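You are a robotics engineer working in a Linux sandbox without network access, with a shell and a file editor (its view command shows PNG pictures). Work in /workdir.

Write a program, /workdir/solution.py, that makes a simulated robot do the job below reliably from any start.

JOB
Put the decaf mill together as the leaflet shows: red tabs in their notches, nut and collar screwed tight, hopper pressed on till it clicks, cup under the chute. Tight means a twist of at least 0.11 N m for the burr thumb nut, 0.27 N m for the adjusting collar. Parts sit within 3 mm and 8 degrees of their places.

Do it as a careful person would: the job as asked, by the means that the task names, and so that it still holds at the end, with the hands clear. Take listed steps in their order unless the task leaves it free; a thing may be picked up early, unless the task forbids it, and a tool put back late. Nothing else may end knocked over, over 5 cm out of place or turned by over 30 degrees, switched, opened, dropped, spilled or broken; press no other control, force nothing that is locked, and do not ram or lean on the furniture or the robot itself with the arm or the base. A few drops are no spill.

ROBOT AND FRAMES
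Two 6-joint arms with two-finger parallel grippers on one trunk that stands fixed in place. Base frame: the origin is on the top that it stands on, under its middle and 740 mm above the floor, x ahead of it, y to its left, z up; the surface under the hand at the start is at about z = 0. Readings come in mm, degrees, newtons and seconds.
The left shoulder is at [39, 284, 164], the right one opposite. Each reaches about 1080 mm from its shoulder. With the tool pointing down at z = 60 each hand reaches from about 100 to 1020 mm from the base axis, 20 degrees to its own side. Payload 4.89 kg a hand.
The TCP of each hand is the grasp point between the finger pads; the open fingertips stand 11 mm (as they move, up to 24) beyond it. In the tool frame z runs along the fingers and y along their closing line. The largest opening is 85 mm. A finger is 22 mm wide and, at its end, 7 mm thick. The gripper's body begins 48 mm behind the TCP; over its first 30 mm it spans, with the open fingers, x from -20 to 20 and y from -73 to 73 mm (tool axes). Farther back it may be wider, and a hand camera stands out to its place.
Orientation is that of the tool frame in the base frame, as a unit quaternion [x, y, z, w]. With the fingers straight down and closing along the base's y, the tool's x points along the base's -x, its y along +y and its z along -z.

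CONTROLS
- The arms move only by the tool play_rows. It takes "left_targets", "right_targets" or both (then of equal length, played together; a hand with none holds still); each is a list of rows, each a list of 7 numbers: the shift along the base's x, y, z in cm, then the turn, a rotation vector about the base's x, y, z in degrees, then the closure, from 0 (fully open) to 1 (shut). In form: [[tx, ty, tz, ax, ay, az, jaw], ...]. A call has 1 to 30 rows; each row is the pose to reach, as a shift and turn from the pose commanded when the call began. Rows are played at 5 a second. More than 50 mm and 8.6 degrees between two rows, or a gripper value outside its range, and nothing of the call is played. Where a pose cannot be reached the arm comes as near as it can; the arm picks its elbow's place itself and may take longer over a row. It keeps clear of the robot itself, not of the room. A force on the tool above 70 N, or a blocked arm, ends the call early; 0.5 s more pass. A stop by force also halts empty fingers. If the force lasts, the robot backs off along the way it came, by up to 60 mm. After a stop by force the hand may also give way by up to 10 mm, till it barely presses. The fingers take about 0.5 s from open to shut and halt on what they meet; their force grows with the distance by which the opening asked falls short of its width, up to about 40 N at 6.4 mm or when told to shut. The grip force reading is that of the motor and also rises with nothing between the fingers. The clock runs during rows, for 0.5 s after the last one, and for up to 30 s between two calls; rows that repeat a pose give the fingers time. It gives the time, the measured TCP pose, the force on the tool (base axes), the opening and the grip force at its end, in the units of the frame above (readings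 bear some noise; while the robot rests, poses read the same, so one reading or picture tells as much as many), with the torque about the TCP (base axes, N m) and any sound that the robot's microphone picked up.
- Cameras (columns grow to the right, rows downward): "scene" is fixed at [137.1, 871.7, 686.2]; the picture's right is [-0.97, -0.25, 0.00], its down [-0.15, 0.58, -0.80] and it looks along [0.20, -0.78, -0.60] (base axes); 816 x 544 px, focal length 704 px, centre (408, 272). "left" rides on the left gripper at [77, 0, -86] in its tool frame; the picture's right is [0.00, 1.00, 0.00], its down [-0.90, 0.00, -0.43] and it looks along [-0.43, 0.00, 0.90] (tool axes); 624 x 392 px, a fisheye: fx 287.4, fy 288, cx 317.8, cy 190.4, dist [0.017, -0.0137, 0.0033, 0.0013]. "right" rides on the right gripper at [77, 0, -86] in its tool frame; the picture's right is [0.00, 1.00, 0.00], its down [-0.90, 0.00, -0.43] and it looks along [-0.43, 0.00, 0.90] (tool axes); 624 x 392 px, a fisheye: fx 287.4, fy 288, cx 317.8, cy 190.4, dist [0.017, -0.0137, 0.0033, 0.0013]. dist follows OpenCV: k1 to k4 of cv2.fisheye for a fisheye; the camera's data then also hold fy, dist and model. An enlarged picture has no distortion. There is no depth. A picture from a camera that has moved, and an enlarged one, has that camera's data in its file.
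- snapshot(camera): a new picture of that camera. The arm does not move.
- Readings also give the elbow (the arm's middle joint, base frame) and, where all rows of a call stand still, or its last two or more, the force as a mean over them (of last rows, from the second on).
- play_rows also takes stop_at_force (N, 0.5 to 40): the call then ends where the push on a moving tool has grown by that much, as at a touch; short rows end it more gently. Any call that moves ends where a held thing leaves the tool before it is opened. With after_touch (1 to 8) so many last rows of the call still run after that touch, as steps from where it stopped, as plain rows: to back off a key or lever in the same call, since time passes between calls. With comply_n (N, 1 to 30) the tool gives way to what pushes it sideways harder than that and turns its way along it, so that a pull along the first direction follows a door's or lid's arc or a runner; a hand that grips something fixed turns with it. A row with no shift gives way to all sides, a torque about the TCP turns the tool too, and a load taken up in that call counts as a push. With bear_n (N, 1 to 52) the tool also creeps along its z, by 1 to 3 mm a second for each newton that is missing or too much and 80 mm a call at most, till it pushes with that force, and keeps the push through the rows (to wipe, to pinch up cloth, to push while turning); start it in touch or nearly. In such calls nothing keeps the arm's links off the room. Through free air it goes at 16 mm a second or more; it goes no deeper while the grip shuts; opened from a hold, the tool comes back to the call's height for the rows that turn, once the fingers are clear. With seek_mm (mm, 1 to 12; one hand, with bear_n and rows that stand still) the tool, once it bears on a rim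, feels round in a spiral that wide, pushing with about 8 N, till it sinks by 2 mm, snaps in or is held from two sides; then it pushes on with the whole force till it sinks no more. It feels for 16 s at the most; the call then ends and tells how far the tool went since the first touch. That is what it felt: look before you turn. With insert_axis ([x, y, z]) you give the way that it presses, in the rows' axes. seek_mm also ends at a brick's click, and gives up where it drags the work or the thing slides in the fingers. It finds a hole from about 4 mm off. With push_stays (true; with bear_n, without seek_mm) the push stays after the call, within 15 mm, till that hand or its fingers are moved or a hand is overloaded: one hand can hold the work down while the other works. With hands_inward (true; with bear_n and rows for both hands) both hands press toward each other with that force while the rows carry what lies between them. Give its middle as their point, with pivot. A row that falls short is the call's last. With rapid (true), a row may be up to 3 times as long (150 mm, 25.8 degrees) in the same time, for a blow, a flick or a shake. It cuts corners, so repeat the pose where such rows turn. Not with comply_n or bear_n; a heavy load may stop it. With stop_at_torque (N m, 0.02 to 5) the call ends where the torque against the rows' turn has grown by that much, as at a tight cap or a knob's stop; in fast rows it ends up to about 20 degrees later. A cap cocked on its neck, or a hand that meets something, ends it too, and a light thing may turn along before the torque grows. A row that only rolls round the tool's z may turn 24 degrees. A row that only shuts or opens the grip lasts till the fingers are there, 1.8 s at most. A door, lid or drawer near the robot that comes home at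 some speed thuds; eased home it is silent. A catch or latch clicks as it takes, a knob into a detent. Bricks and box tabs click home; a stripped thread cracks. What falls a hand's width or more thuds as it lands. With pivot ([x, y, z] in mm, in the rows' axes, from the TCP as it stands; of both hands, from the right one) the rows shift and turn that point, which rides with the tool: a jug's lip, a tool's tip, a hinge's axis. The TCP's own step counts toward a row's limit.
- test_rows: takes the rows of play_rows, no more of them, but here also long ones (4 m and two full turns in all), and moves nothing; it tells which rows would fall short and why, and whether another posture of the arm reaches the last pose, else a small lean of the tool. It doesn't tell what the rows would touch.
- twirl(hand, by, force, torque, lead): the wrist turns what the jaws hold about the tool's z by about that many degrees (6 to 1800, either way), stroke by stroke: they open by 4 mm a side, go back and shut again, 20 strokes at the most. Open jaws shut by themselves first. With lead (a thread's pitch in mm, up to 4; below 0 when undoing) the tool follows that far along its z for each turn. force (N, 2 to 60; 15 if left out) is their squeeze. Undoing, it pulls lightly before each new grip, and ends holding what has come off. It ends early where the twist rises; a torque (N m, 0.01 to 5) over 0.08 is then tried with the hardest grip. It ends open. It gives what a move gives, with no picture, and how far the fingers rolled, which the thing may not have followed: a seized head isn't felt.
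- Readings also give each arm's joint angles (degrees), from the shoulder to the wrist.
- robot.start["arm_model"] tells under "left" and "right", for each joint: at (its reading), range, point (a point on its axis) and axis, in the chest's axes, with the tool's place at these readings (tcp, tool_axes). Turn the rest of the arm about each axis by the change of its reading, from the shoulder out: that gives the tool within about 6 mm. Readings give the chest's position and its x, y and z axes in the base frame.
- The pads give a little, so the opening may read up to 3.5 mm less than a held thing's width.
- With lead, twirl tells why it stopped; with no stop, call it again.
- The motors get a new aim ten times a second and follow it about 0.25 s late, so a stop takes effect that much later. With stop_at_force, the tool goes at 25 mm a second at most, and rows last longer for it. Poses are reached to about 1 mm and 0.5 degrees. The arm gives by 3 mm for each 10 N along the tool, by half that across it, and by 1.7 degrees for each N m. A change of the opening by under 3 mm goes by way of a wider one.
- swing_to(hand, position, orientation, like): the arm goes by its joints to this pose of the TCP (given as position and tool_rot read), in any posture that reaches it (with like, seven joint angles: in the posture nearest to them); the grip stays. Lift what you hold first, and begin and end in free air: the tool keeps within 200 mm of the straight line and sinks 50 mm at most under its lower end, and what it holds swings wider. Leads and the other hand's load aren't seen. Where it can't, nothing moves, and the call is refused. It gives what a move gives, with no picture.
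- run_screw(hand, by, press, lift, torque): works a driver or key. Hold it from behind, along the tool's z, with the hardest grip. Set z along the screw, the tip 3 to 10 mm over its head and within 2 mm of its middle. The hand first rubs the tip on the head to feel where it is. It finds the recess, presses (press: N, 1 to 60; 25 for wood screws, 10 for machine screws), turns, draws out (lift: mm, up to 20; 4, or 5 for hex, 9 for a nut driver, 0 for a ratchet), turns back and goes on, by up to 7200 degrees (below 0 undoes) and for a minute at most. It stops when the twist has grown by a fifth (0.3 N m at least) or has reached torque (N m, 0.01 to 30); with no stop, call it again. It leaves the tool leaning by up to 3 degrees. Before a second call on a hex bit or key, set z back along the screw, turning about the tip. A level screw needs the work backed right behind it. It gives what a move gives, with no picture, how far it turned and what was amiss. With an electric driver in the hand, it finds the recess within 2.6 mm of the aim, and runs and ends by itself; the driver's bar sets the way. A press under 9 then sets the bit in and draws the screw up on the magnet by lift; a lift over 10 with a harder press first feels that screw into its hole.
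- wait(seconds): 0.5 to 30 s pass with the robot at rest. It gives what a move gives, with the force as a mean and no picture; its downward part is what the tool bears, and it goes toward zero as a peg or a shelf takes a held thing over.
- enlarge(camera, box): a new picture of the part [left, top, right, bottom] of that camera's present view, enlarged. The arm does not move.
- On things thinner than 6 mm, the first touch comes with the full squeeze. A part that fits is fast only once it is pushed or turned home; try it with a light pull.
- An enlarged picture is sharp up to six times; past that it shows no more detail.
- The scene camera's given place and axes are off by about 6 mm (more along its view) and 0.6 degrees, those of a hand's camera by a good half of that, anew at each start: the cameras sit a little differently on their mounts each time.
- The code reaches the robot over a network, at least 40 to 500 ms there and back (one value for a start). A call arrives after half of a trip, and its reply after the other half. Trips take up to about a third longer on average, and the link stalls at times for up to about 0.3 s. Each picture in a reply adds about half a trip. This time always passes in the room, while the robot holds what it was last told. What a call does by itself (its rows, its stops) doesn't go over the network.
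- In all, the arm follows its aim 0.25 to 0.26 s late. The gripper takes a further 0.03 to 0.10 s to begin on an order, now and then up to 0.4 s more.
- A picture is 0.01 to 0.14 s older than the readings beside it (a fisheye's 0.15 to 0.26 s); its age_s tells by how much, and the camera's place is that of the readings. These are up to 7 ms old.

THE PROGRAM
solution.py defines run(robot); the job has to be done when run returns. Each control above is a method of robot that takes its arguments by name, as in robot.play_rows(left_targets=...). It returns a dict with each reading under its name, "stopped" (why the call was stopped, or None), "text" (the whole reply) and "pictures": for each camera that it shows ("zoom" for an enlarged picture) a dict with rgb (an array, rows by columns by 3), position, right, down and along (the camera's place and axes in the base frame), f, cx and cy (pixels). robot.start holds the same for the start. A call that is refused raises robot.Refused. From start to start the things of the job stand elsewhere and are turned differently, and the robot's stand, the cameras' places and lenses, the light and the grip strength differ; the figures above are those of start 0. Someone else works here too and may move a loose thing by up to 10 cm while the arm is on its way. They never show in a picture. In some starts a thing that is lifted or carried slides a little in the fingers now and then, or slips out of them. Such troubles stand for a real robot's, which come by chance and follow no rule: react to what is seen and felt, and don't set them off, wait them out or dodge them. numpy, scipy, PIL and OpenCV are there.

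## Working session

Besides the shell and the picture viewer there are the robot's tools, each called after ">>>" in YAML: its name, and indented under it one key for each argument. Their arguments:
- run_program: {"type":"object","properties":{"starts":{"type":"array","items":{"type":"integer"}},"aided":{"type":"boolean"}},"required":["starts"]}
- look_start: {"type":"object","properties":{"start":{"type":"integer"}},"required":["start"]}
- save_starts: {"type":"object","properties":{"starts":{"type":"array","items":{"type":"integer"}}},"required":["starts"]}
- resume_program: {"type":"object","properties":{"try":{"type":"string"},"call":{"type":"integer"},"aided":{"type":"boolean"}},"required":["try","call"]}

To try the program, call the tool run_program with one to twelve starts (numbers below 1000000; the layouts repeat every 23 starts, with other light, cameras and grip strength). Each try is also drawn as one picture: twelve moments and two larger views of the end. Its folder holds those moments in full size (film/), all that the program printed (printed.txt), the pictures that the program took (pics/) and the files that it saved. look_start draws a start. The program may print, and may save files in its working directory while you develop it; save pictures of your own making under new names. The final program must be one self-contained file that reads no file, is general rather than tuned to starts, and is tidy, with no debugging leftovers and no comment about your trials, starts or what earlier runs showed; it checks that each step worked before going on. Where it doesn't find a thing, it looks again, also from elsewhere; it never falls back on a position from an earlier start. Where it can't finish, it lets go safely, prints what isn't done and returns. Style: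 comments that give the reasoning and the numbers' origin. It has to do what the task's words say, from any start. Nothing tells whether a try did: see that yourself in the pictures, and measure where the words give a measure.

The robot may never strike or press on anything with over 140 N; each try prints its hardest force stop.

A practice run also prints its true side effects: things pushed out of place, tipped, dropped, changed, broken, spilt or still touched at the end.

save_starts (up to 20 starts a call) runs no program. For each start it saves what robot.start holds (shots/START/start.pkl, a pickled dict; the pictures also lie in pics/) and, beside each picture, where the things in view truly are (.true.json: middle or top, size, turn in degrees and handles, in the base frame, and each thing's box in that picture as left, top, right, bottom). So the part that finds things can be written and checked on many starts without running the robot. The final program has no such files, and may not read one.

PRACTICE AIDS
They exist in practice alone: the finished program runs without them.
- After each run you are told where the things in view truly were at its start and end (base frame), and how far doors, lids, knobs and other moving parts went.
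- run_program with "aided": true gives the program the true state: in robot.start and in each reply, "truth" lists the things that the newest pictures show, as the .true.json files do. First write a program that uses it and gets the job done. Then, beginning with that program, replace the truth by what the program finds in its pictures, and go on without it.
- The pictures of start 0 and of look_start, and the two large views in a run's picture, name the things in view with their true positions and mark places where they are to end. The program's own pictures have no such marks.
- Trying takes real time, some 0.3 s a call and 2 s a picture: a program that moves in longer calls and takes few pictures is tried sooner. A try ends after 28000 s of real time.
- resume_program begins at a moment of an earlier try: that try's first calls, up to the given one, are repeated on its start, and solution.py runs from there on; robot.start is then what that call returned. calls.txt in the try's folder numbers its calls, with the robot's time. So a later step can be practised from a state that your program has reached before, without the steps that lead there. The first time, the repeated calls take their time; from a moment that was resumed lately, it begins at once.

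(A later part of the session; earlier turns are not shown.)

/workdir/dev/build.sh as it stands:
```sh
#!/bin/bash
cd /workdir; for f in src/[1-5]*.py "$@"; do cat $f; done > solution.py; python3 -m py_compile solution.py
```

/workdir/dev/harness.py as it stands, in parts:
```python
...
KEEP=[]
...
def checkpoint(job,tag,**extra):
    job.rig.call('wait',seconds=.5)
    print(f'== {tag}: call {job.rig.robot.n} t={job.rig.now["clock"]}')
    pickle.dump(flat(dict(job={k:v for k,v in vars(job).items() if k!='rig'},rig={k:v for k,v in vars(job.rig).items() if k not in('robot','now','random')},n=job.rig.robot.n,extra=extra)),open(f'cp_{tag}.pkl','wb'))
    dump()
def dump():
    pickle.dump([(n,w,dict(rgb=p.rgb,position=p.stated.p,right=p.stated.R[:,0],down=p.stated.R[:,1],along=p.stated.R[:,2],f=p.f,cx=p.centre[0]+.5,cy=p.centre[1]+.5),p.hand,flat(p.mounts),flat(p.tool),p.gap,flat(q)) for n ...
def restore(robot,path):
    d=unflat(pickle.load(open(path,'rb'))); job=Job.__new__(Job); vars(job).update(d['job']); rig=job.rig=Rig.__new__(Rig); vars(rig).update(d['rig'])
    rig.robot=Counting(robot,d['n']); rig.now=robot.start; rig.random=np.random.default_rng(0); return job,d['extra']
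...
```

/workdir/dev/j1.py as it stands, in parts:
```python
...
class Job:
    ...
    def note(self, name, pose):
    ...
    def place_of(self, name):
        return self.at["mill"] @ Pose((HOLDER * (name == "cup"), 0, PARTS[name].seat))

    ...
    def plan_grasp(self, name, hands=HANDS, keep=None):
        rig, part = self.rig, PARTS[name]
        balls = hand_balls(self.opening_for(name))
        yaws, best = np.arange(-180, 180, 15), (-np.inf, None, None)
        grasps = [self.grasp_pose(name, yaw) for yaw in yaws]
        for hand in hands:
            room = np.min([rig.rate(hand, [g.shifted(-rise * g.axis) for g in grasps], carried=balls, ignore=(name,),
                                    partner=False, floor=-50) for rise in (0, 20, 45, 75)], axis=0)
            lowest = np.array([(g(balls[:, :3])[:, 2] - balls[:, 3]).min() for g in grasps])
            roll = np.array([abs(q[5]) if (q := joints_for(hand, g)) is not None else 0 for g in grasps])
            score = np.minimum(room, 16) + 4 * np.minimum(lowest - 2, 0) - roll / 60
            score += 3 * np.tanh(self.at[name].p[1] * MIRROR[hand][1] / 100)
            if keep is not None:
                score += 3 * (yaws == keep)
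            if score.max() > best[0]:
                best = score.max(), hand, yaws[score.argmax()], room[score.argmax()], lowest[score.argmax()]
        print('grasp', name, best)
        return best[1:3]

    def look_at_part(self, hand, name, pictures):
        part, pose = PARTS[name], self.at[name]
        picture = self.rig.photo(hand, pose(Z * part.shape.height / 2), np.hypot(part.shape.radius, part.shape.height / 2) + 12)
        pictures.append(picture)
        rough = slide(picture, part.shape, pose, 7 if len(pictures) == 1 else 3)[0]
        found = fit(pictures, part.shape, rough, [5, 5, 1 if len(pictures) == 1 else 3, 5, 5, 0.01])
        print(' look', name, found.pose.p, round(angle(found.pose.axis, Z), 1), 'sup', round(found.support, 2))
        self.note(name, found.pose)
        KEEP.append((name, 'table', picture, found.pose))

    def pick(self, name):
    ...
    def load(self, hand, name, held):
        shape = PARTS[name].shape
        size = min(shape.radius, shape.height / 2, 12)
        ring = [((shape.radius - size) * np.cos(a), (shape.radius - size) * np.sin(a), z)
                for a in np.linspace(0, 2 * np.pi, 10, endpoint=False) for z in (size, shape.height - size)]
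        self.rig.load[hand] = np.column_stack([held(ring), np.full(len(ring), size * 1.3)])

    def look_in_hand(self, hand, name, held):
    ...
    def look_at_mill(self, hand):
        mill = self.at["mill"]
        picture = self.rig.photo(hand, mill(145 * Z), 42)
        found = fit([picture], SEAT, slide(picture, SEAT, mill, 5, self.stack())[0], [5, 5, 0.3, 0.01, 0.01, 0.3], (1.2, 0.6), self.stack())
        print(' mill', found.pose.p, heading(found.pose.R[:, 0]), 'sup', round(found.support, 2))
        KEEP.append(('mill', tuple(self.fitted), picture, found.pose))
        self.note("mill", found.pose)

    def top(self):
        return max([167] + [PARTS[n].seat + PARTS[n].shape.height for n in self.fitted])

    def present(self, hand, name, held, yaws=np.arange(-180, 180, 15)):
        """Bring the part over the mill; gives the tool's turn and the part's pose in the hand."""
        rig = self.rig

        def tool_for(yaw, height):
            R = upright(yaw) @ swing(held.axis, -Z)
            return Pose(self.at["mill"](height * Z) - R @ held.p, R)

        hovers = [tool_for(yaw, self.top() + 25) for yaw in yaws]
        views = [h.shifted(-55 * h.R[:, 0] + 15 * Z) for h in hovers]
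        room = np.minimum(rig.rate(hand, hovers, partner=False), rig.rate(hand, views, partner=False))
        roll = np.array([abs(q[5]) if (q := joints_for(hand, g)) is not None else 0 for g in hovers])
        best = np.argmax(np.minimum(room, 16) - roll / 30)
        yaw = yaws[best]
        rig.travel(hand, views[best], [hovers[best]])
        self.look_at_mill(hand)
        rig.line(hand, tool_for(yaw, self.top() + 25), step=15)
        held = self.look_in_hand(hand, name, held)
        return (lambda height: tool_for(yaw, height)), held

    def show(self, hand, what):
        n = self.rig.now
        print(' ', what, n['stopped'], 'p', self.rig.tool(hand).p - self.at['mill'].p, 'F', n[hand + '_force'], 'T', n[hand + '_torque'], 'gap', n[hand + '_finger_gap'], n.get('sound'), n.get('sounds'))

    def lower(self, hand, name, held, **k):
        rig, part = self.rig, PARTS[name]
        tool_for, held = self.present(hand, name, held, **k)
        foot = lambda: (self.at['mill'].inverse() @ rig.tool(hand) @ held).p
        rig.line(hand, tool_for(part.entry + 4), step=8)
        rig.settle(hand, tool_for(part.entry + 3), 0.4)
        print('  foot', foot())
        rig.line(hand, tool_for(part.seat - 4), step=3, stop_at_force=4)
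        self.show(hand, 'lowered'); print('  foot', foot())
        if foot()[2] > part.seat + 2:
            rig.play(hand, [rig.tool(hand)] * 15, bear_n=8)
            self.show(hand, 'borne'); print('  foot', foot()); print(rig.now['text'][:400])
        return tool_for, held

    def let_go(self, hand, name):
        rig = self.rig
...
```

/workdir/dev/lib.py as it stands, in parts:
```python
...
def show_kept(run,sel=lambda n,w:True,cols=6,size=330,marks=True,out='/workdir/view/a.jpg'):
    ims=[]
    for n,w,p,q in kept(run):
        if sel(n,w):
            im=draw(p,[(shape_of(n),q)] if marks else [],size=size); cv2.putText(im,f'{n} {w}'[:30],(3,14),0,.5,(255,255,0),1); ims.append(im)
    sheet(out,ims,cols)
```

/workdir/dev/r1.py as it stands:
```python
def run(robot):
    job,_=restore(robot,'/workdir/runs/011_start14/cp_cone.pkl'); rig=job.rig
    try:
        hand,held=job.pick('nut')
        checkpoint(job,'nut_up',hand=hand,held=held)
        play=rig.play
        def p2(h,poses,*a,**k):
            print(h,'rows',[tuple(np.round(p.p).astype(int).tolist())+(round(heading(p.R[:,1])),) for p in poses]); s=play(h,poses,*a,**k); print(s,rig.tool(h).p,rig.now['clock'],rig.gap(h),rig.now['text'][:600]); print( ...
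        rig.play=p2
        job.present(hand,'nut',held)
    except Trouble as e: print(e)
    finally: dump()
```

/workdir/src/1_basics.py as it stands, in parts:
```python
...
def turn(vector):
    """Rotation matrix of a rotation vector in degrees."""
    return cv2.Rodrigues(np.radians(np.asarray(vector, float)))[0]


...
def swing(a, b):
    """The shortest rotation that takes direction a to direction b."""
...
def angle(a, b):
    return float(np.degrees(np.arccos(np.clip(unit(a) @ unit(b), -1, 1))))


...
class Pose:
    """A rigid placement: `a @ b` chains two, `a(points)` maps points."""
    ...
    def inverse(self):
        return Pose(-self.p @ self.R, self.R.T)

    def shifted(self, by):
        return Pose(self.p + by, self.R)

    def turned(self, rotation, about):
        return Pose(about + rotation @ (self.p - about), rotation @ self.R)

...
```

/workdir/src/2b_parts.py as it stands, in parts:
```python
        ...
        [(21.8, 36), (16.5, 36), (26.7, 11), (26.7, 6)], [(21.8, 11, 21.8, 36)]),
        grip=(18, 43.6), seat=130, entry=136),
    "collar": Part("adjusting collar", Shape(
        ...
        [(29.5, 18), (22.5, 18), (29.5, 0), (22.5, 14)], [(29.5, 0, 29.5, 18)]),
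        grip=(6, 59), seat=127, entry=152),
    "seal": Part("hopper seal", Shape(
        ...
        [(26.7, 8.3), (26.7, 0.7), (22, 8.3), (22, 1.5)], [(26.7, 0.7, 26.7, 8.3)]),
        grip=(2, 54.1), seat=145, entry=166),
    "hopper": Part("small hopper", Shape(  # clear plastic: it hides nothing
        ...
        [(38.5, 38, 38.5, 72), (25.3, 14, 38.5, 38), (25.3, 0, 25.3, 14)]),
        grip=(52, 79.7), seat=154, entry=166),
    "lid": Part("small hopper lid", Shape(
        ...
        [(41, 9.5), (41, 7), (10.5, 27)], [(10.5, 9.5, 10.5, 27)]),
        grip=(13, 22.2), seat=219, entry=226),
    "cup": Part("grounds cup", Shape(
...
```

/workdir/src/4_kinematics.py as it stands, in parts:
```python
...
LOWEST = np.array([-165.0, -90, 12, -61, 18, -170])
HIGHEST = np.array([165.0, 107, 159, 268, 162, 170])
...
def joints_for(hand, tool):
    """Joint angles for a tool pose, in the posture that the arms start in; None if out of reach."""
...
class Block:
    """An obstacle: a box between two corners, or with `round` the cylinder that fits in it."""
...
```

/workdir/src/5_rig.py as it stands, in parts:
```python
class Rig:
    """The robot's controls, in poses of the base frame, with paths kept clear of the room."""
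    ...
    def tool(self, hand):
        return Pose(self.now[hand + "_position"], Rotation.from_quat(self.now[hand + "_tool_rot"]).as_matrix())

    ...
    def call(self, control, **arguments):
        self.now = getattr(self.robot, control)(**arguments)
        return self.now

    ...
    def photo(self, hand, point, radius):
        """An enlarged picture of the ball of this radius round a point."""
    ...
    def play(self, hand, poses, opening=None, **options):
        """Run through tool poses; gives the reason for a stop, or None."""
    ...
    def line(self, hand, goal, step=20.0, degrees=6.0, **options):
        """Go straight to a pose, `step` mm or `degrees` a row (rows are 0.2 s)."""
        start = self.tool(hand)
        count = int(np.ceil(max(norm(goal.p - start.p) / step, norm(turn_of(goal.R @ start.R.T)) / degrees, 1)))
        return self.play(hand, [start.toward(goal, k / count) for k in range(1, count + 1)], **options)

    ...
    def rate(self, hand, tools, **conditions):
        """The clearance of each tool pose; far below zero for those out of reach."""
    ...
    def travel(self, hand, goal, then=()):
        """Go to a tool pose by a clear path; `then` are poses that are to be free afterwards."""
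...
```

```bash
cd /workdir && tail -n +6 runs/014_start14/printed.txt | cut -c1-700
```

```text
== nut_up: call 87 t=126.3
left rows [(307, 101, 97, 0), (308, 101, 118, 0), (307, 101, 140, 0), (307, 102, 150, 0), (316, 92, 157, 3), (333, 73, 171, 9), (351, 53, 184, 15), (367, 32, 196, 21), (384, 10, 208, 28), (399, -12, 219, 35), (415, -35, 230, 41), (422, -47, 235, 45)]
None [421.6 -48.8 234.7] 129.9 18.3 clock: 129.9
left_position: [421.6, -48.8, 234.7]
left_tool_rot: [0.381, 0.925, 0.001, 0.0]
left_force: [-0.4, 0.1, -0.8]
left_torque: [-0.02, 0.01, 0.01]
left_finger_gap: 18.3
left_grip_force: 37.5
left_joint angles: [39.3, 13.4, 0.0, 91.5, 104.8, 90.1, -5.5]
left_elbow: [130.3, 351.3, 579.1]
right_position: [436.2, -287.7, 400.7]
right_tool_rot: [0.138, 0.99, 0.002, -0.001]
right_force: [1.0, 0.2, -0.1]
right_torque: [0.01, 0.0, -0.01]
right_finger_gap: 85.0
right_grip_force: 0.2
right_joint angles: [-0.4, -15.0, 0.0, 95.0, 79.9, 89.8, 15.5]
right_elbow: [-49.3, -411.7, 574.6]
left joints al
[{'name': 'burr thumb nut', 'centre': [422.0, -49.0, 214.0], 'size': [18.0, 18.0, 14.0], 'yaw': -55.0, 'tilt': 2, 'foot_top_z': [207.0, 222.0]}]
 mill [382.78  -7.81  -0.81] 167.63761336460257 sup 0.73
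left rows [(412, -39, 231, 45), (402, -28, 227, 45), (392, -18, 223, 45), (383, -8, 220, 45)]
None [383.   -7.9 220.1] 132.1 18.3 clock: 132.1
left_position: [383.0, -7.9, 220.1]
left_tool_rot: [0.381, 0.925, 0.001, 0.0]
left_force: [-0.6, -0.3, -0.4]
left_torque: [0.03, 0.0, -0.02]
left_finger_gap: 18.3
left_grip_force: 36.6
left_joint angles: [38.5, 6.4, 0.0, 102.1, 108.5, 90.1, -6.3]
left_elbow: [93.3, 385.1, 584.6]
right_position: [436.2, -287.5, 400.7]
right_tool_rot: [0.138, 0.99, 0.002, -0.001]
right_force: [0.3, -0.4, 1.2]
right_torque: [0.01, 0.0, -0.01]
right_finger_gap: 85.0
right_grip_force: 0.0
right_joint angles: [-0.4, -15.0, 0.0, 95.0, 79.9, 89.8, 15.5]
right_elbow: [-49.3, -411.7, 574.6]
left joints allo
[{'name': 'burr thumb nut', 'centre': [383.0, -8.0, 200.0], 'size': [18.0, 18.0, 14.0], 'yaw': -55.0, 'tilt': 2, 'foot_top_z': [192.0, 207.0]}]
 in hand nut [-0.13  0.   28.35] -> [-0.29 -0.55 28.59] [ 0.05  0.   -1.  ] sup 0.76 gap 18.3
```

```bash
cd /workdir && sed -i "/checkpoint(job,'nut_up'/d; s/,rig.now\['text'\]\[:600\])/,rig.now['text'][-300:])/" dev/r1.py && dev/build.sh dev/j1.py dev/harness.py dev/r1.py
```

```text
(no output)
```

>>> resume_program:
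  try: "011_start14"
  call: 71
  aided: true

```text
start 14: the program ran to its end; ended at 125 s after 13 calls; force stops 0; side effects: decaf nut is still touched; picture: runs/015_start14/film.png
truly, at the start (base frame, mm): decaf mill middle [350.0, 0.0, 84.0], turned -102.0 degrees; grounds sweeper middle [141.0, 50.0, 7.0], turned 11.0 degrees; cone burr middle [323.0, 204.0, 17.0], turned 83.0 degrees; ring burr middle [295.0, 263.0, 26.0], turned -176.0 degrees; hopper seal middle [314.0, -130.0, 13.0], turned -35.0 degrees; small hopper lid middle [157.0, -158.0, 14.0], turned 135.0 degrees; grounds cup middle [310.0, -226.0, 36.0], turned 73.0 degrees; burr thumb nut middle [307.0, 101.0, 7.0], turned -101.0 degrees; adjusting collar middle [391.0, 260.0, 17.0], turned -94.0 degrees; small hopper middle [153.0, -36.0, 36.0], turned -94.0 degrees; mill leaflet middle [601.0, 329.0, 133.0], turned -90.0 degrees; mill fittings board middle [340.0, -200.0, 4.0], turned -90.0 degrees; mill parts board middle [340.0, 220.0, 4.0], turned -90.0 degrees
truly, at the end (base frame, mm): decaf mill middle [350.0, 0.0, 84.0], turned -102.0 degrees; grounds sweeper middle [382.0, -7.0, 132.0], turned -10.0 degrees; cone burr middle [383.0, -8.0, 148.0], turned 89.0 degrees; ring burr middle [295.0, 263.0, 26.0], turned -176.0 degrees; hopper seal middle [314.0, -130.0, 13.0], turned -35.0 degrees; small hopper lid middle [157.0, -158.0, 14.0], turned 135.0 degrees; grounds cup middle [310.0, -226.0, 36.0], turned 73.0 degrees; burr thumb nut middle [383.0, -6.0, 198.0], turned -55.0 degrees; adjusting collar middle [391.0, 260.0, 17.0], turned -94.0 degrees; small hopper middle [153.0, -36.0, 36.0], turned -94.0 degrees; mill fittings board middle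 [340.0, -200.0, 4.0], turned -90.0 degrees; mill parts board middle [340.0, 220.0, 4.0], turned -90.0 degrees; mill leaflet middle [601.0, 329.0, 133.0], turned -90.0 degrees
grasp nut (np.float64(17.34480307876615), 'left', np.int64(-90), np.float64(20.476266621455043), np.float64(4.394117647058826))
 look nut [306.34 101.32  -0.15] 2.0 sup 0.71
grasp nut (np.float64(20.35553789912062), 'left', np.int64(-90), np.float64(18.859000110438252), np.float64(3.5934146558036217))
 look nut [306.58 101.38  -0.35] 2.2 sup 0.71
 shut None 18.8 [-0.48  0.22 27.36] [0.4 0.5 0.2]
left rows [(308, 100, 98, 0), (309, 100, 119, 0), (308, 101, 140, 0), (308, 101, 151, 0), (317, 92, 157, 3), (334, 72, 171, 9), (351, 52, 184, 15), (368, 32, 196, 21), (384, 10, 208, 28), (400, -12, 219, 35), (415, -35, 229, 41), (422, -47, 234, 45)]
None [420.4 -47.6 233.3] 122.6 18.8 ap: 85.0
right_grip_force: 0.2
right_joint angles: [-0.4, -15.0, 0.0, 95.0, 79.9, 89.8, 15.5]
right_elbow: [-48.3, -410.1, 575.6]
left joints allow a turn about the tool's z of: [170.0, -180.0]
chest position: [-0.0, -0.0, 164.0]
chest axes: [[1.0, -0.0001, 0.0], [0.0001, 1.0, 0.0], [0.0, 0.0, 1.0]]
[{'name': 'burr thumb nut', 'centre': [421.0, -48.0, 213.0], 'size': [18.0, 18.0, 14.0], 'yaw': -55.0, 'tilt': 2, 'foot_top_z': [206.0, 221.0]}]
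 mill [383.    -7.6   -0.73] 167.63070761085442 sup 0.75
left rows [(411, -38, 230, 45), (402, -28, 226, 45), (392, -17, 222, 45), (383, -7, 219, 45)]
None [383.   -5.9 218. ] 124.7 18.8 inger_gap: 85.0
right_grip_force: 0.1
right_joint angles: [-0.4, -15.0, 0.0, 95.0, 79.9, 89.8, 15.5]
right_elbow: [-48.3, -410.1, 575.6]
left joints allow a turn about the tool's z of: [160.0, -180.0]
chest position: [-0.0, -0.0, 164.0]
chest axes: [[1.0, 0.0, 0.0], [0.0, 1.0, 0.0], [0.0, 0.0, 1.0]]
[{'name': 'burr thumb nut', 'centre': [383.0, -6.0, 198.0], 'size': [18.0, 18.0, 14.0], 'yaw': -55.0, 'tilt': 2, 'foot_top_z': [190.0, 206.0]}]
 in hand nut [-0.48  0.   27.36] -> [-0.55 -0.62 28.03] [ 0.06  0.   -1.  ] sup 0.74 gap 18.8
```

```bash
cd /workdir
tail -2 runs/014_start14/calls.txt; grep -n wait runs/014_start14/calls.txt; cat > dev/r1.py <<'E'
def tr(rig,key): return [(t['centre'],t['yaw'],t['tilt']) for t in rig.now['truth'] if key in t['name']]
def extra(rig): return [l for l in rig.now['text'].split('\n') if not l.startswith(('left_','right_','chest','clock','truth'))]
def run(robot):
    job,x=restore(robot,'/workdir/runs/014_start14/cp_nut_up.pkl'); rig=job.rig; hand,held=x['hand'],x['held']
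    try:
        tool_for,held=job.lower(hand,'nut',held); checkpoint(job,'nut_on',hand=hand,held=held); print(tr(rig,'nut'))
        for k in range(4):
            o=rig.call('twirl',hand=hand,by=720,force=25,torque=0.15,lead=1.25); job.show(hand,'twirl'); print(extra(rig),tr(rig,'nut'),tr(rig,'decaf mill'),o['clock'])
            KEEP.append(('nut','on',rig.photo(hand,job.at['mill'](Z*160),30),job.place_of('nut')))
            if o['stopped']: break
    finally: dump()
E
sed -i "s/; print(rig.now\['text'\]\[:400\])//" dev/j1.py; dev/build.sh dev/j1.py dev/harness.py dev/r1.py
```

```text
90 132.1 s play_rows
91 132.4 s enlarge
39:39 64.0 s wait
71:71 104.4 s wait
87:87 126.3 s wait
```

>>> resume_program:
  try: "014_start14"
  call: 87
  aided: true

```text
start 14: the program ran to its end; ended at 302 s after 18 calls; force stops 0; side effects: none; picture: runs/016_start14/film.png
truly, at the start (base frame, mm): decaf mill middle [350.0, 0.0, 84.0], turned -102.0 degrees; grounds sweeper middle [141.0, 50.0, 7.0], turned 11.0 degrees; cone burr middle [323.0, 204.0, 17.0], turned 83.0 degrees; ring burr middle [295.0, 263.0, 26.0], turned -176.0 degrees; hopper seal middle [314.0, -130.0, 13.0], turned -35.0 degrees; small hopper lid middle [157.0, -158.0, 14.0], turned 135.0 degrees; grounds cup middle [310.0, -226.0, 36.0], turned 73.0 degrees; burr thumb nut middle [307.0, 101.0, 7.0], turned -101.0 degrees; adjusting collar middle [391.0, 260.0, 17.0], turned -94.0 degrees; small hopper middle [153.0, -36.0, 36.0], turned -94.0 degrees; mill leaflet middle [601.0, 329.0, 133.0], turned -90.0 degrees; mill fittings board middle [340.0, -200.0, 4.0], turned -90.0 degrees; mill parts board middle [340.0, 220.0, 4.0], turned -90.0 degrees
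truly, at the end (base frame, mm): decaf mill middle [350.0, 0.0, 84.0], turned -102.0 degrees; grounds sweeper middle [382.0, -7.0, 132.0], turned -10.0 degrees; cone burr middle [383.0, -8.0, 148.0], turned 89.0 degrees; ring burr middle [295.0, 263.0, 26.0], turned -176.0 degrees; hopper seal middle [314.0, -130.0, 13.0], turned -35.0 degrees; small hopper lid middle [157.0, -158.0, 14.0], turned 135.0 degrees; grounds cup middle [310.0, -226.0, 36.0], turned 73.0 degrees; burr thumb nut middle [383.0, -7.0, 164.0], turned -57.0 degrees; adjusting collar middle [391.0, 260.0, 17.0], turned -94.0 degrees; small hopper middle [153.0, -36.0, 36.0], turned -94.0 degrees; mill fittings board middle [340.0, -200.0, 4.0], turned -90.0 degrees; mill parts board middle [340.0, 220.0, 4.0], turned -90.0 degrees; mill leaflet middle [601.0, 329.0, 133.0], turned -90.0 degrees
 mill [382.83  -7.61  -0.74] 167.63093247349158 sup 0.73
 in hand nut [-0.13  0.   28.35] -> [-0.68 -0.49 28.67] [ 0.05 -0.01 -1.  ] sup 0.74 gap 18.4
  foot [  0.09  -0.35 169.99]
  lowered stopped in row 3 (left hand): the force on the tool changed by as much as was asked; the commanded pose now lies on the row's line, as far along as the tool got p [  0.97  -0.49 192.74] F [0.5, 0.2, 0.2] T [-0.01, 0.0, 0.01] gap 18.1 None None
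  foot [  0.14   0.38 164.09]
  borne None p [  0.97  -0.49 192.64] F [-1.0, 1.1, 7.2] T [-0.01, 0.05, -0.03] gap 18.1 None None
  foot [  0.14   0.38 163.99]
== nut_on: call 97 t=142.2
[([383.0, -7.0, 172.0], -47.0, 0)]
  twirl None p [  0.57  -0.19 190.14] F [1.0, 0.6, 0.6] T [0.01, 0.02, 0.0] gap 27.6 None None
['fingers rolled: 720.0', 'strokes: 6'] [([383.0, -7.0, 169.0], -45.0, 0)] [([350.0, 0.0, 84.0], -102.0, 0)] 190.8
  twirl None p [  0.77  -0.39 187.34] F [0.7, -0.3, 0.1] T [0.0, -0.05, 0.01] gap 27.6 None None
['fingers rolled: 720.0', 'strokes: 6'] [([383.0, -7.0, 167.0], -45.0, 0)] [([350.0, 0.0, 84.0], -102.0, 0)] 240.4
  twirl None p [  0.87  -0.49 184.44] F [-0.6, -0.4, -0.4] T [-0.03, 0.0, -0.03] gap 27.6 None None
['fingers rolled: 720.0', 'strokes: 6'] [([383.0, -7.0, 164.0], -45.0, 0)] [([350.0, 0.0, 84.0], -102.0, 0)] 289.1
  twirl the twist at the wrist rose to the torque asked for p [  0.87  -0.59 184.44] F [0.4, -0.1, -0.8] T [0.02, -0.02, 0.03] gap 27.6 None None
['fingers rolled: 2.0', 'strokes: 2', 'stopped: the twist at the wrist rose to the torque asked for'] [([383.0, -7.0, 164.0], -57.0, 0)] [([350.0, 0.0, 84.0], -102.0, 0)] 301.2
```

```bash
cd /workdir
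python3 - <<'E'
s=open('/workdir/dev/j1.py').read()
a=s.index("    def present(");b=s.index("    def show(")
s=s[:a]+'''    def present(self, hand, name, held):
        """Bring the part over the mill; gives the tool's turn and the part's pose in the hand."""
        rig = self.rig
        spins = (0, 180) if name == "ring" else np.arange(-180, 180, 15)

        def tool_for(spin, height):
            return self.at["mill"] @ Pose(height * Z, turn(spin * Z)) @ held.inverse()

        hovers = [tool_for(spin, self.top() + 25) for spin in spins]
        views = [h.shifted(-55 * h.R[:, 0] + 15 * Z) for h in hovers]
        room = np.minimum(rig.rate(hand, hovers, partner=False), rig.rate(hand, views, partner=False))
        roll = np.array([abs(q[5]) if (q := joints_for(hand, g)) is not None else 0 for g in hovers])
        best = np.argmax(np.minimum(room, 16) - roll / 30)
        spin = spins[best]
        rig.travel(hand, views[best], [hovers[best]])
        self.look_at_mill(hand)
        rig.line(hand, tool_for(spin, self.top() + 25), step=15)
        held = self.look_in_hand(hand, name, held)
        return (lambda height: tool_for(spin, height)), held

'''+s[b:]
a=s.index("        rig.line(hand, tool_for(part.seat - 4)");b=s.index("        return tool_for, held\n\n    def let_go")
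s=s[:a]+'''        rig.play(hand, [rig.tool(hand)] * int(min(30, 10 + (part.entry - part.seat) / 2.5)), bear_n=7)
        self.show(hand, 'borne'); print('  foot', foot(), rig.now['clock'], extra(rig), tr(rig, part.title))
'''+s[b:]
s=s.replace("""        self.note(name, found.pose)
        KEEP.append((name, 'table'""","""        pose = found.pose
        if angle(pose.axis, Z) < 4:
            pose = pose.turned(swing(pose.axis, Z), pose(Z * part.shape.height / 2))
        self.note(name, pose)
        KEEP.append((name, 'table'""")
s=s.replace("print('grasp', name, best)","print('grasp', name, best[1], *np.round([best[0], *best[2:]], 1))").replace("n['stopped'], 'p'","(n['stopped'] or '')[:60], 'p'").replace(", n.get('sound'), n.get('sounds'))",")")
open('/workdir/dev/j1.py','w').write(s)
E
cat >> dev/harness.py <<'E'
def tr(rig,key): return [(t['centre'],t['yaw'],t['tilt']) for t in rig.now.get('truth',[]) if key==t['name']]
def extra(rig): return [l for l in rig.now['text'].split('\n') if not l.startswith(('left','right','chest','clock','truth'))]
E
cat > dev/r1.py <<'E'
def run(robot):
    job,x=restore(robot,'/workdir/runs/016_start14/cp_nut_on.pkl'); rig=job.rig; hand,held=x['hand'],x['held']; rig.robot.n=105; rig.jaw[hand]=1-27.6/85
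    try:
        o=rig.call('twirl',hand=hand,by=90,force=25,torque=0.2,lead=1.25); job.show(hand,'twirl'); print(extra(rig),tr(rig,'burr thumb nut'))
        job.let_go(hand,'nut'); checkpoint(job,'nut')
        hand,held=job.pick('ring'); job.lower(hand,'ring',held); job.let_go(hand,'ring'); checkpoint(job,'ring'); print(tr(rig,'ring burr'))
        hand,held=job.pick('collar'); job.lower(hand,'collar',held); checkpoint(job,'collar_on',hand=hand,held=held)
        for k in range(5):
            o=rig.call('twirl',hand=hand,by=360,force=25,torque=0.33,lead=1.5); job.show(hand,'twirl'); print(extra(rig),tr(rig,'adjusting collar'),tr(rig,'decaf mill'),o['clock'])
            if o['stopped']: break
        job.let_go(hand,'collar'); checkpoint(job,'collar')
    finally: dump()
E
dev/build.sh dev/j1.py dev/harness.py dev/r1.py; tail -1 runs/016_start14/calls.txt
```

```text
105 301.5 s enlarge
```

>>> resume_program:
  try: "016_start14"
  call: 105
  aided: true

```text
start 14: the program ran to its end; ended at 483 s after 67 calls; force stops 0; side effects: none; picture: runs/017_start14/film.png
truly, at the start (base frame, mm): decaf mill middle [350.0, 0.0, 84.0], turned -102.0 degrees; grounds sweeper middle [141.0, 50.0, 7.0], turned 11.0 degrees; cone burr middle [323.0, 204.0, 17.0], turned 83.0 degrees; ring burr middle [295.0, 263.0, 26.0], turned -176.0 degrees; hopper seal middle [314.0, -130.0, 13.0], turned -35.0 degrees; small hopper lid middle [157.0, -158.0, 14.0], turned 135.0 degrees; grounds cup middle [310.0, -226.0, 36.0], turned 73.0 degrees; burr thumb nut middle [307.0, 101.0, 7.0], turned -101.0 degrees; adjusting collar middle [391.0, 260.0, 17.0], turned -94.0 degrees; small hopper middle [153.0, -36.0, 36.0], turned -94.0 degrees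; mill leaflet middle [601.0, 329.0, 133.0], turned -90.0 degrees; mill fittings board middle [340.0, -200.0, 4.0], turned -90.0 degrees; mill parts board middle [340.0, 220.0, 4.0], turned -90.0 degrees
truly, at the end (base frame, mm): decaf mill middle [349.0, 0.0, 84.0], turned -102.0 degrees; cone burr middle [383.0, -7.0, 148.0], turned 89.0 degrees; ring burr middle [383.0, -7.0, 149.0], turned 79.0 degrees; hopper seal middle [314.0, -130.0, 13.0], turned -35.0 degrees; small hopper lid middle [157.0, -158.0, 14.0], turned 135.0 degrees; grounds cup middle [310.0, -226.0, 36.0], turned 73.0 degrees; burr thumb nut middle [383.0, -7.0, 164.0], turned -71.0 degrees; adjusting collar middle [383.0, -7.0, 138.0], turned -141.0 degrees; small hopper middle [153.0, -36.0, 36.0], turned -94.0 degrees; mill fittings board middle [340.0, -200.0, 4.0], turned -90.0 degrees; mill parts board middle [340.0, 220.0, 4.0], turned -90.0 degrees; mill leaflet middle [601.0, 329.0, 133.0], turned -90.0 degrees
  twirl the twist at the wrist rose to the torque asked for p [  0.67  -0.09 184.74] F [-0.4, 0.6, 0.6] T [0.0, 0.02, -0.02] gap 27.7
['fingers rolled: 1.0', 'strokes: 2', 'stopped: the twist at the wrist rose to the torque asked for'] [([383.0, -7.0, 164.0], -71.0, 0)]
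== nut: call 110 t=324.1
grasp ring left 18.9 0.0 60.2 28.2
 look ring [294.38 264.53   9.3 ] 2.3 sup 0.61
grasp ring left 21.9 0.0 60.4 29.5
 look ring [293.8  263.13   7.39] 1.8 sup 0.45
 shut None 43.5 [-0.26 -0.22 39.41] [ 0.3 -0.4  0. ]
 mill [383.2   -7.88  -0.43] 167.6645755688186 sup 0.7
 in hand ring [-0.26 -0.   39.41] -> [ 0.61 -0.54 39.03] [ 0.01  0.01 -1.  ] sup 0.59 gap 43.5
  foot [ -0.23   0.25 139.41]
  borne  p [ -0.2   -0.02 175.03] F [-1.3, 1.4, 3.7] T [0.01, 0.02, 0.01] gap 43.5
  foot [  0.29  -0.76 136.01] 366.1 [] [([383.0, -9.0, 154.0], 76.0, 3)]
== ring: call 142 t=371.3
[([383.0, -7.0, 149.0], 78.0, 0)]
grasp collar left 18.9 0.0 67.2 17.2
 look collar [390.96 260.54   9.4 ] 1.2 sup 0.68
grasp collar left 21.9 0.0 68.6 18.6
 look collar [390.79 259.29   7.52] 2.2 sup 0.58
 shut None 59.7 [-0.01  0.28 24.89] [-0.4 -0.5 -0.8]
 mill [382.75  -6.64  -0.04] 167.66513748552933 sup 0.73
 in hand collar [-0.01  0.   24.89] -> [ 0.79 -0.35 24.42] [ 0.01 -0.   -1.  ] sup 0.61 gap 59.7
  foot [  0.01  -0.01 155.63]
  borne  p [  0.35  -0.86 157.24] F [-1.7, -0.1, 6.4] T [0.05, 0.01, -0.01] gap 59.7
  foot [  0.53   0.82 132.83] 407.2 [] [([383.0, -7.0, 142.0], -131.0, 0)]
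== collar_on: call 165 t=408.5
  twirl  p [  0.25  -0.76 155.94] F [-0.5, 1.2, 0.7] T [-0.02, 0.02, 0.04] gap 74.6
['fingers rolled: 360.0', 'strokes: 4'] [([383.0, -7.0, 140.0], -129.0, 0)] [([350.0, 0.0, 84.0], -102.0, 0)] 437.0
  twirl  p [ -0.05  -0.16 154.84] F [0.3, -0.3, -0.4] T [0.01, -0.02, -0.04] gap 73.1
['fingers rolled: 360.0', 'strokes: 4'] [([383.0, -7.0, 138.0], -128.0, 0)] [([349.0, 0.0, 84.0], -102.0, 0)] 465.5
  twirl the twist at the wrist rose to the torque asked for p [ -0.15  -0.26 155.24] F [0.1, -0.3, 0.6] T [0.0, 0.01, -0.03] gap 73.1
['fingers rolled: 11.0', 'strokes: 2', 'stopped: the twist at the wrist rose to the torque asked for'] [([383.0, -7.0, 138.0], -141.0, 0)] [([349.0, 0.0, 84.0], -102.0, 0)] 477.8
== collar: call 172 t=482.9
```

```bash
cd /workdir
sed -i 's/seat=130, entry=136/seat=131, entry=136/; s/seat=127, entry=152/seat=129, entry=152/; s/seat=145, entry=166/seat=147, entry=167/; s/seat=154, entry=166/seat=156, entry=167/; s/seat=219, entry=226/seat=221, entry=228/' src/2b_parts.py
cat > dev/r1.py <<'E'
def run(robot):
    job,x=restore(robot,'/workdir/runs/017_start14/cp_collar.pkl'); rig=job.rig
    try:
        hand,held=job.pick('seal'); job.lower(hand,'seal',held); job.let_go(hand,'seal'); checkpoint(job,'seal'); print(tr(rig,'hopper seal'))
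        hand,held=job.pick('hopper'); job.lower(hand,'hopper',held); checkpoint(job,'hopper_on',hand=hand,held=held)
        for f in (12,18,25,32):
            rig.play(hand,[rig.tool(hand)]*8,bear_n=f); job.show(hand,f'press {f}'); print(extra(rig),tr(rig,'small hopper'),[k for k in rig.now if not k.startswith(('left','right'))])
            if 'click' in rig.now['text']: break
        job.let_go(hand,'hopper'); checkpoint(job,'hopper'); print(tr(rig,'small hopper'))
        hand,held=job.pick('lid'); job.lower(hand,'lid',held); job.let_go(hand,'lid'); checkpoint(job,'lid'); print(tr(rig,'small hopper lid'))
    finally: dump()
E
dev/build.sh dev/j1.py dev/harness.py dev/r1.py; python3 - <<'E'
exec(open('/workdir/dev/lib.py').read())
show_kept('017')
E
```

```text
(no output)
```

>>> resume_program:
  try: "017_start14"
  call: 172
  aided: true

```text
start 14: the program ran to its end; ended at 642 s after 90 calls; force stops 0; side effects: none; picture: runs/018_start14/film.png
truly, at the start (base frame, mm): decaf mill middle [350.0, 0.0, 84.0], turned -102.0 degrees; grounds sweeper middle [141.0, 50.0, 7.0], turned 11.0 degrees; cone burr middle [323.0, 204.0, 17.0], turned 83.0 degrees; ring burr middle [295.0, 263.0, 26.0], turned -176.0 degrees; hopper seal middle [314.0, -130.0, 13.0], turned -35.0 degrees; small hopper lid middle [157.0, -158.0, 14.0], turned 135.0 degrees; grounds cup middle [310.0, -226.0, 36.0], turned 73.0 degrees; burr thumb nut middle [307.0, 101.0, 7.0], turned -101.0 degrees; adjusting collar middle [391.0, 260.0, 17.0], turned -94.0 degrees; small hopper middle [153.0, -36.0, 36.0], turned -94.0 degrees; mill leaflet middle [601.0, 329.0, 133.0], turned -90.0 degrees; mill fittings board middle [340.0, -200.0, 4.0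], turned -90.0 degrees; mill parts board middle [340.0, 220.0, 4.0], turned -90.0 degrees
truly, at the end (base frame, mm): decaf mill middle [349.0, 0.0, 84.0], turned -102.0 degrees; grounds sweeper middle [382.0, -7.0, 132.0], turned -10.0 degrees; cone burr middle [383.0, -8.0, 148.0], turned 89.0 degrees; ring burr middle [383.0, -7.0, 149.0], turned 78.0 degrees; hopper seal middle [382.0, -7.0, 151.0], turned -18.0 degrees; small hopper lid middle [383.0, -8.0, 235.0], turned 120.0 degrees; grounds cup middle [310.0, -226.0, 36.0], turned 73.0 degrees; burr thumb nut middle [382.0, -7.0, 164.0], turned -71.0 degrees; adjusting collar middle [382.0, -7.0, 138.0], turned -139.0 degrees; small hopper middle [382.0, -7.0, 192.0], turned -115.0 degrees; mill fittings board middle [340.0, -200.0, 4.0], turned -90.0 degrees; mill parts board middle [340.0, 220.0, 4.0], turned -90.0 degrees
0.0
 in hand seal [ 0.51 -0.   22.54] -> [ 0.35  0.52 22.31] [-0.01 -0.01 -1.  ] sup 0.19 gap 52.8
  foot [ -0.12  -0.42 169.8 ]
  borne  p [  0.1    0.68 174.62] F [-3.1, 2.2, 6.9] T [0.16, 0.14, 0.02] gap 52.8
  foot [  0.28  -0.89 152.3 ] 544.2 [] [([383.0, -8.0, 170.0], -23.0, 1)]
== seal: call 207 t=549.3
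[([382.0, -7.0, 151.0], -18.0, 0)]
grasp hopper right 17.0 60.0 16.7 53.8
 look hopper [151.41 -37.56   0.17] 1.8 sup 0.28
grasp hopper right 18.0 60.0 14.0 53.9
 look hopper [152.98 -36.69  -0.17] 0.6 sup 0.21
 shut None 78.4 [-0.04  0.46 64.77] [-0.1 -1.5  0.5]
 mill [381.3  -10.28  13.48] 167.380137456152 sup 0.0
 in hand hopper [-0.04  0.   64.77] -> [ 0.36 -0.35 64.84] [-0.01  0.01 -1.  ] sup 0.14 gap 78.4
  foot [ -0.5    0.34 170.08]
  borne  p [ -0.     0.48 209.12] F [1.0, 2.7, 0.1] T [0.12, -0.07, 0.0] gap 78.4
  foot [  0.12  -1.15 144.28] 583.0 [] [([382.0, -8.0, 194.0], -117.0, 2)]
== hopper_on: call 228 t=584.4
  press 12  p [ -0.     1.18 207.22] F [0.5, 3.5, 11.0] T [-0.04, -0.01, -0.03] gap 78.4
['heard: snap'] [([382.0, -8.0, 192.0], -117.0, 1)] ['stopped', 'text', 'clock', 'chest position', 'chest axes', 'heard', 'truth', 'pictures']
  press 18  p [ -0.     1.18 207.22] F [-0.5, 3.6, 16.5] T [-0.04, 0.03, -0.05] gap 78.4
[] [([382.0, -8.0, 192.0], -117.0, 1)] ['stopped', 'text', 'clock', 'chest position', 'chest axes', 'truth', 'pictures']
  press 25  p [  0.1    1.78 206.62] F [-3.0, 4.3, 23.6] T [0.1, 0.04, -0.11] gap 78.4
[] [([382.0, -8.0, 192.0], -117.0, 0)] ['stopped', 'text', 'clock', 'chest position', 'chest axes', 'truth', 'pictures']
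  press 32  p [  0.1    1.98 198.52] F [-4.0, 4.6, 28.2] T [0.0, 0.08, -0.09] gap 77.9
[] [([382.0, -7.0, 192.0], -115.0, 0)] ['stopped', 'text', 'clock', 'chest position', 'chest axes', 'truth', 'pictures']
== hopper: call 236 t=600.0
[([383.0, -8.0, 193.0], -114.0, 0)]
grasp lid right 18.7 45.0 52.2 14.0
 look lid [ 149.81 -156.13    1.59] 5.6 sup 0.47
grasp lid right 21.7 45.0 63.3 13.3
 look lid [ 152.52 -156.88   -0.27] 7.0 sup 0.23
 shut None 22.9 [-0.72 -1.1  37.79] [-0.6  0.2  1.3]
 mill [381.3  -10.28  13.48] 167.380137456152 sup 0.0
 in hand lid [-0.72 -0.   37.79] -> [ 0.1   0.41 38.15] [ 0.    0.04 -1.  ] sup 0.14 gap 22.3
  foot [ -0.91  -0.37 231.4 ]
  borne  p [ -0.2   -0.12 246.02] F [-5.7, 0.7, 6.8] T [-0.12, -0.02, 0.04] gap 22.3
  foot [  1.28  -0.95 207.9 ] 637.1 ['heard: snap'] [([384.0, -8.0, 236.0], 120.0, 1)]
== lid: call 262 t=642.1
[([383.0, -8.0, 235.0], 120.0, 0)]
```

View /workdir/view/a.jpg

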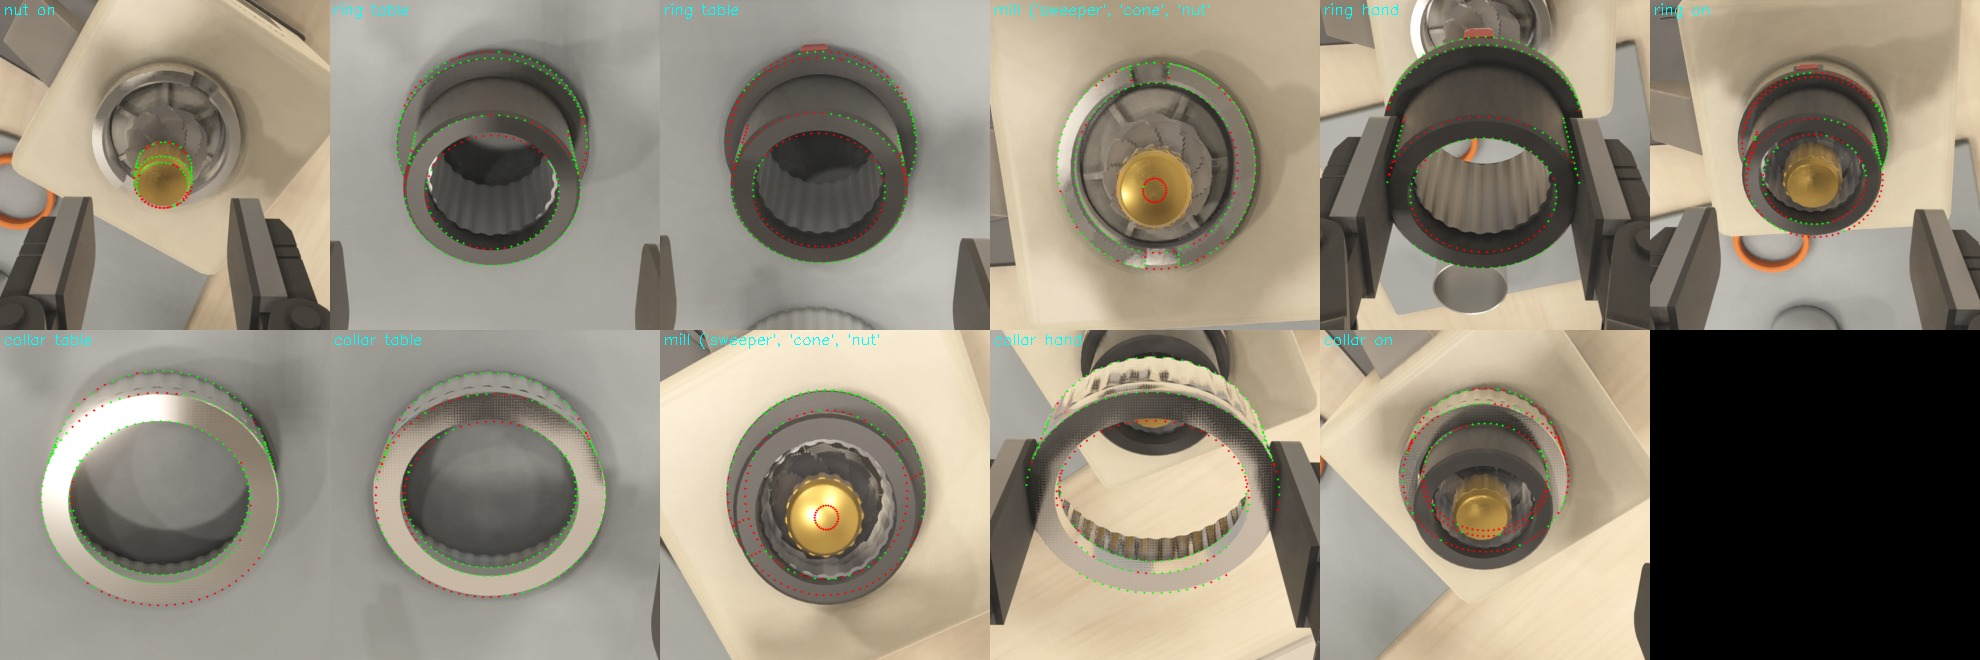

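```bash
cd /workdir
cat > dev/ho.py <<'E'
exec(open('/workdir/dev/lib.py').read())
class R0:
    start=pickle.load(open('/workdir/shots/14/start.pkl','rb'))
rig=Rig(R0()); rig.floor=130; rig.room['w']=[Block(Pose(),(620,-2000,-100),(2000,2000,3000)),Block(Pose(),(440,-20,0),(900,620,268))]
res=[]
for p in itertools.product((250,350,450),(-100,0,100),(330,420,520)):
  for az in range(-180,180,20):
    for el in range(-80,81,20):
        d=turn(az*Z)@turn(-el*Y)@X   # left tool z
        sc=[]
        for h,z in (('left',d),('right',-d)):
            tools=[Pose(np.array(p)-24*z,swing(Z,z)@turn(r*Z)) for r in (0,90,180,270)]
            q=[joints_for(h,t) for t in tools]
            c=rig.rate(h,tools,partner=False)
            m=[min(c[k],40,min((q[k]-LOWEST)[:5].min(),(HIGHEST-q[k])[:5].min())) if q[k] is not None else -99 for k in range(4)]
            sc.append(np.sort(m)[-2])
        res.append((min(sc),p,az,el))
res.sort(key=lambda r:-r[0])
for r in res[:25]: print(r)
print(sum(r[0]>10 for r in res))
E
python3 dev/ho.py
```

```text
(np.float64(36.81795648903138), (250, -100, 420), -40, -40)
(np.float64(34.43151288948701), (250, -100, 520), -40, -40)
(np.float64(31.467656907748065), (250, -100, 420), -40, -20)
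(np.float64(31.467656907748065), (250, -100, 520), -40, -20)
(np.float64(31.46765690774805), (250, 100, 520), -140, 20)
(np.float64(30.191481847933005), (250, -100, 520), 0, -60)
(np.float64(29.8297453326389), (250, -100, 420), -40, 0)
(np.float64(29.8297453326389), (250, -100, 520), -40, 0)
(np.float64(29.829745332638893), (250, 100, 420), -140, 0)
(np.float64(29.829745332638893), (250, 100, 520), -140, 0)
(np.float64(29.508956531825064), (250, -100, 420), -60, -40)
(np.float64(29.275312272985275), (250, -100, 520), -20, -60)
(np.float64(29.17990450786789), (250, -100, 520), -60, -40)
(np.float64(29.17990450786789), (250, 100, 520), -120, 40)
(np.float64(29.159337425219356), (250, 0, 420), -40, -40)
(np.float64(28.677008961494906), (250, 100, 520), -140, 40)
(np.float64(27.665165887107293), (250, -100, 330), -40, -20)
(np.float64(27.002079895923487), (250, -100, 520), -40, -60)
(np.float64(26.46960409071619), (250, -100, 520), -40, 20)
(np.float64(26.46960409071619), (250, 100, 520), -140, -20)
(np.float64(26.31807599932162), (250, -100, 330), -40, 0)
(np.float64(24.592670045792715), (250, -100, 420), -20, -40)
(np.float64(24.592670045792715), (250, 100, 520), -160, 40)
(np.float64(24.5926700457926), (250, -100, 520), -20, -40)
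(np.float64(23.93236345483826), (250, -100, 420), -80, -40)
181
```

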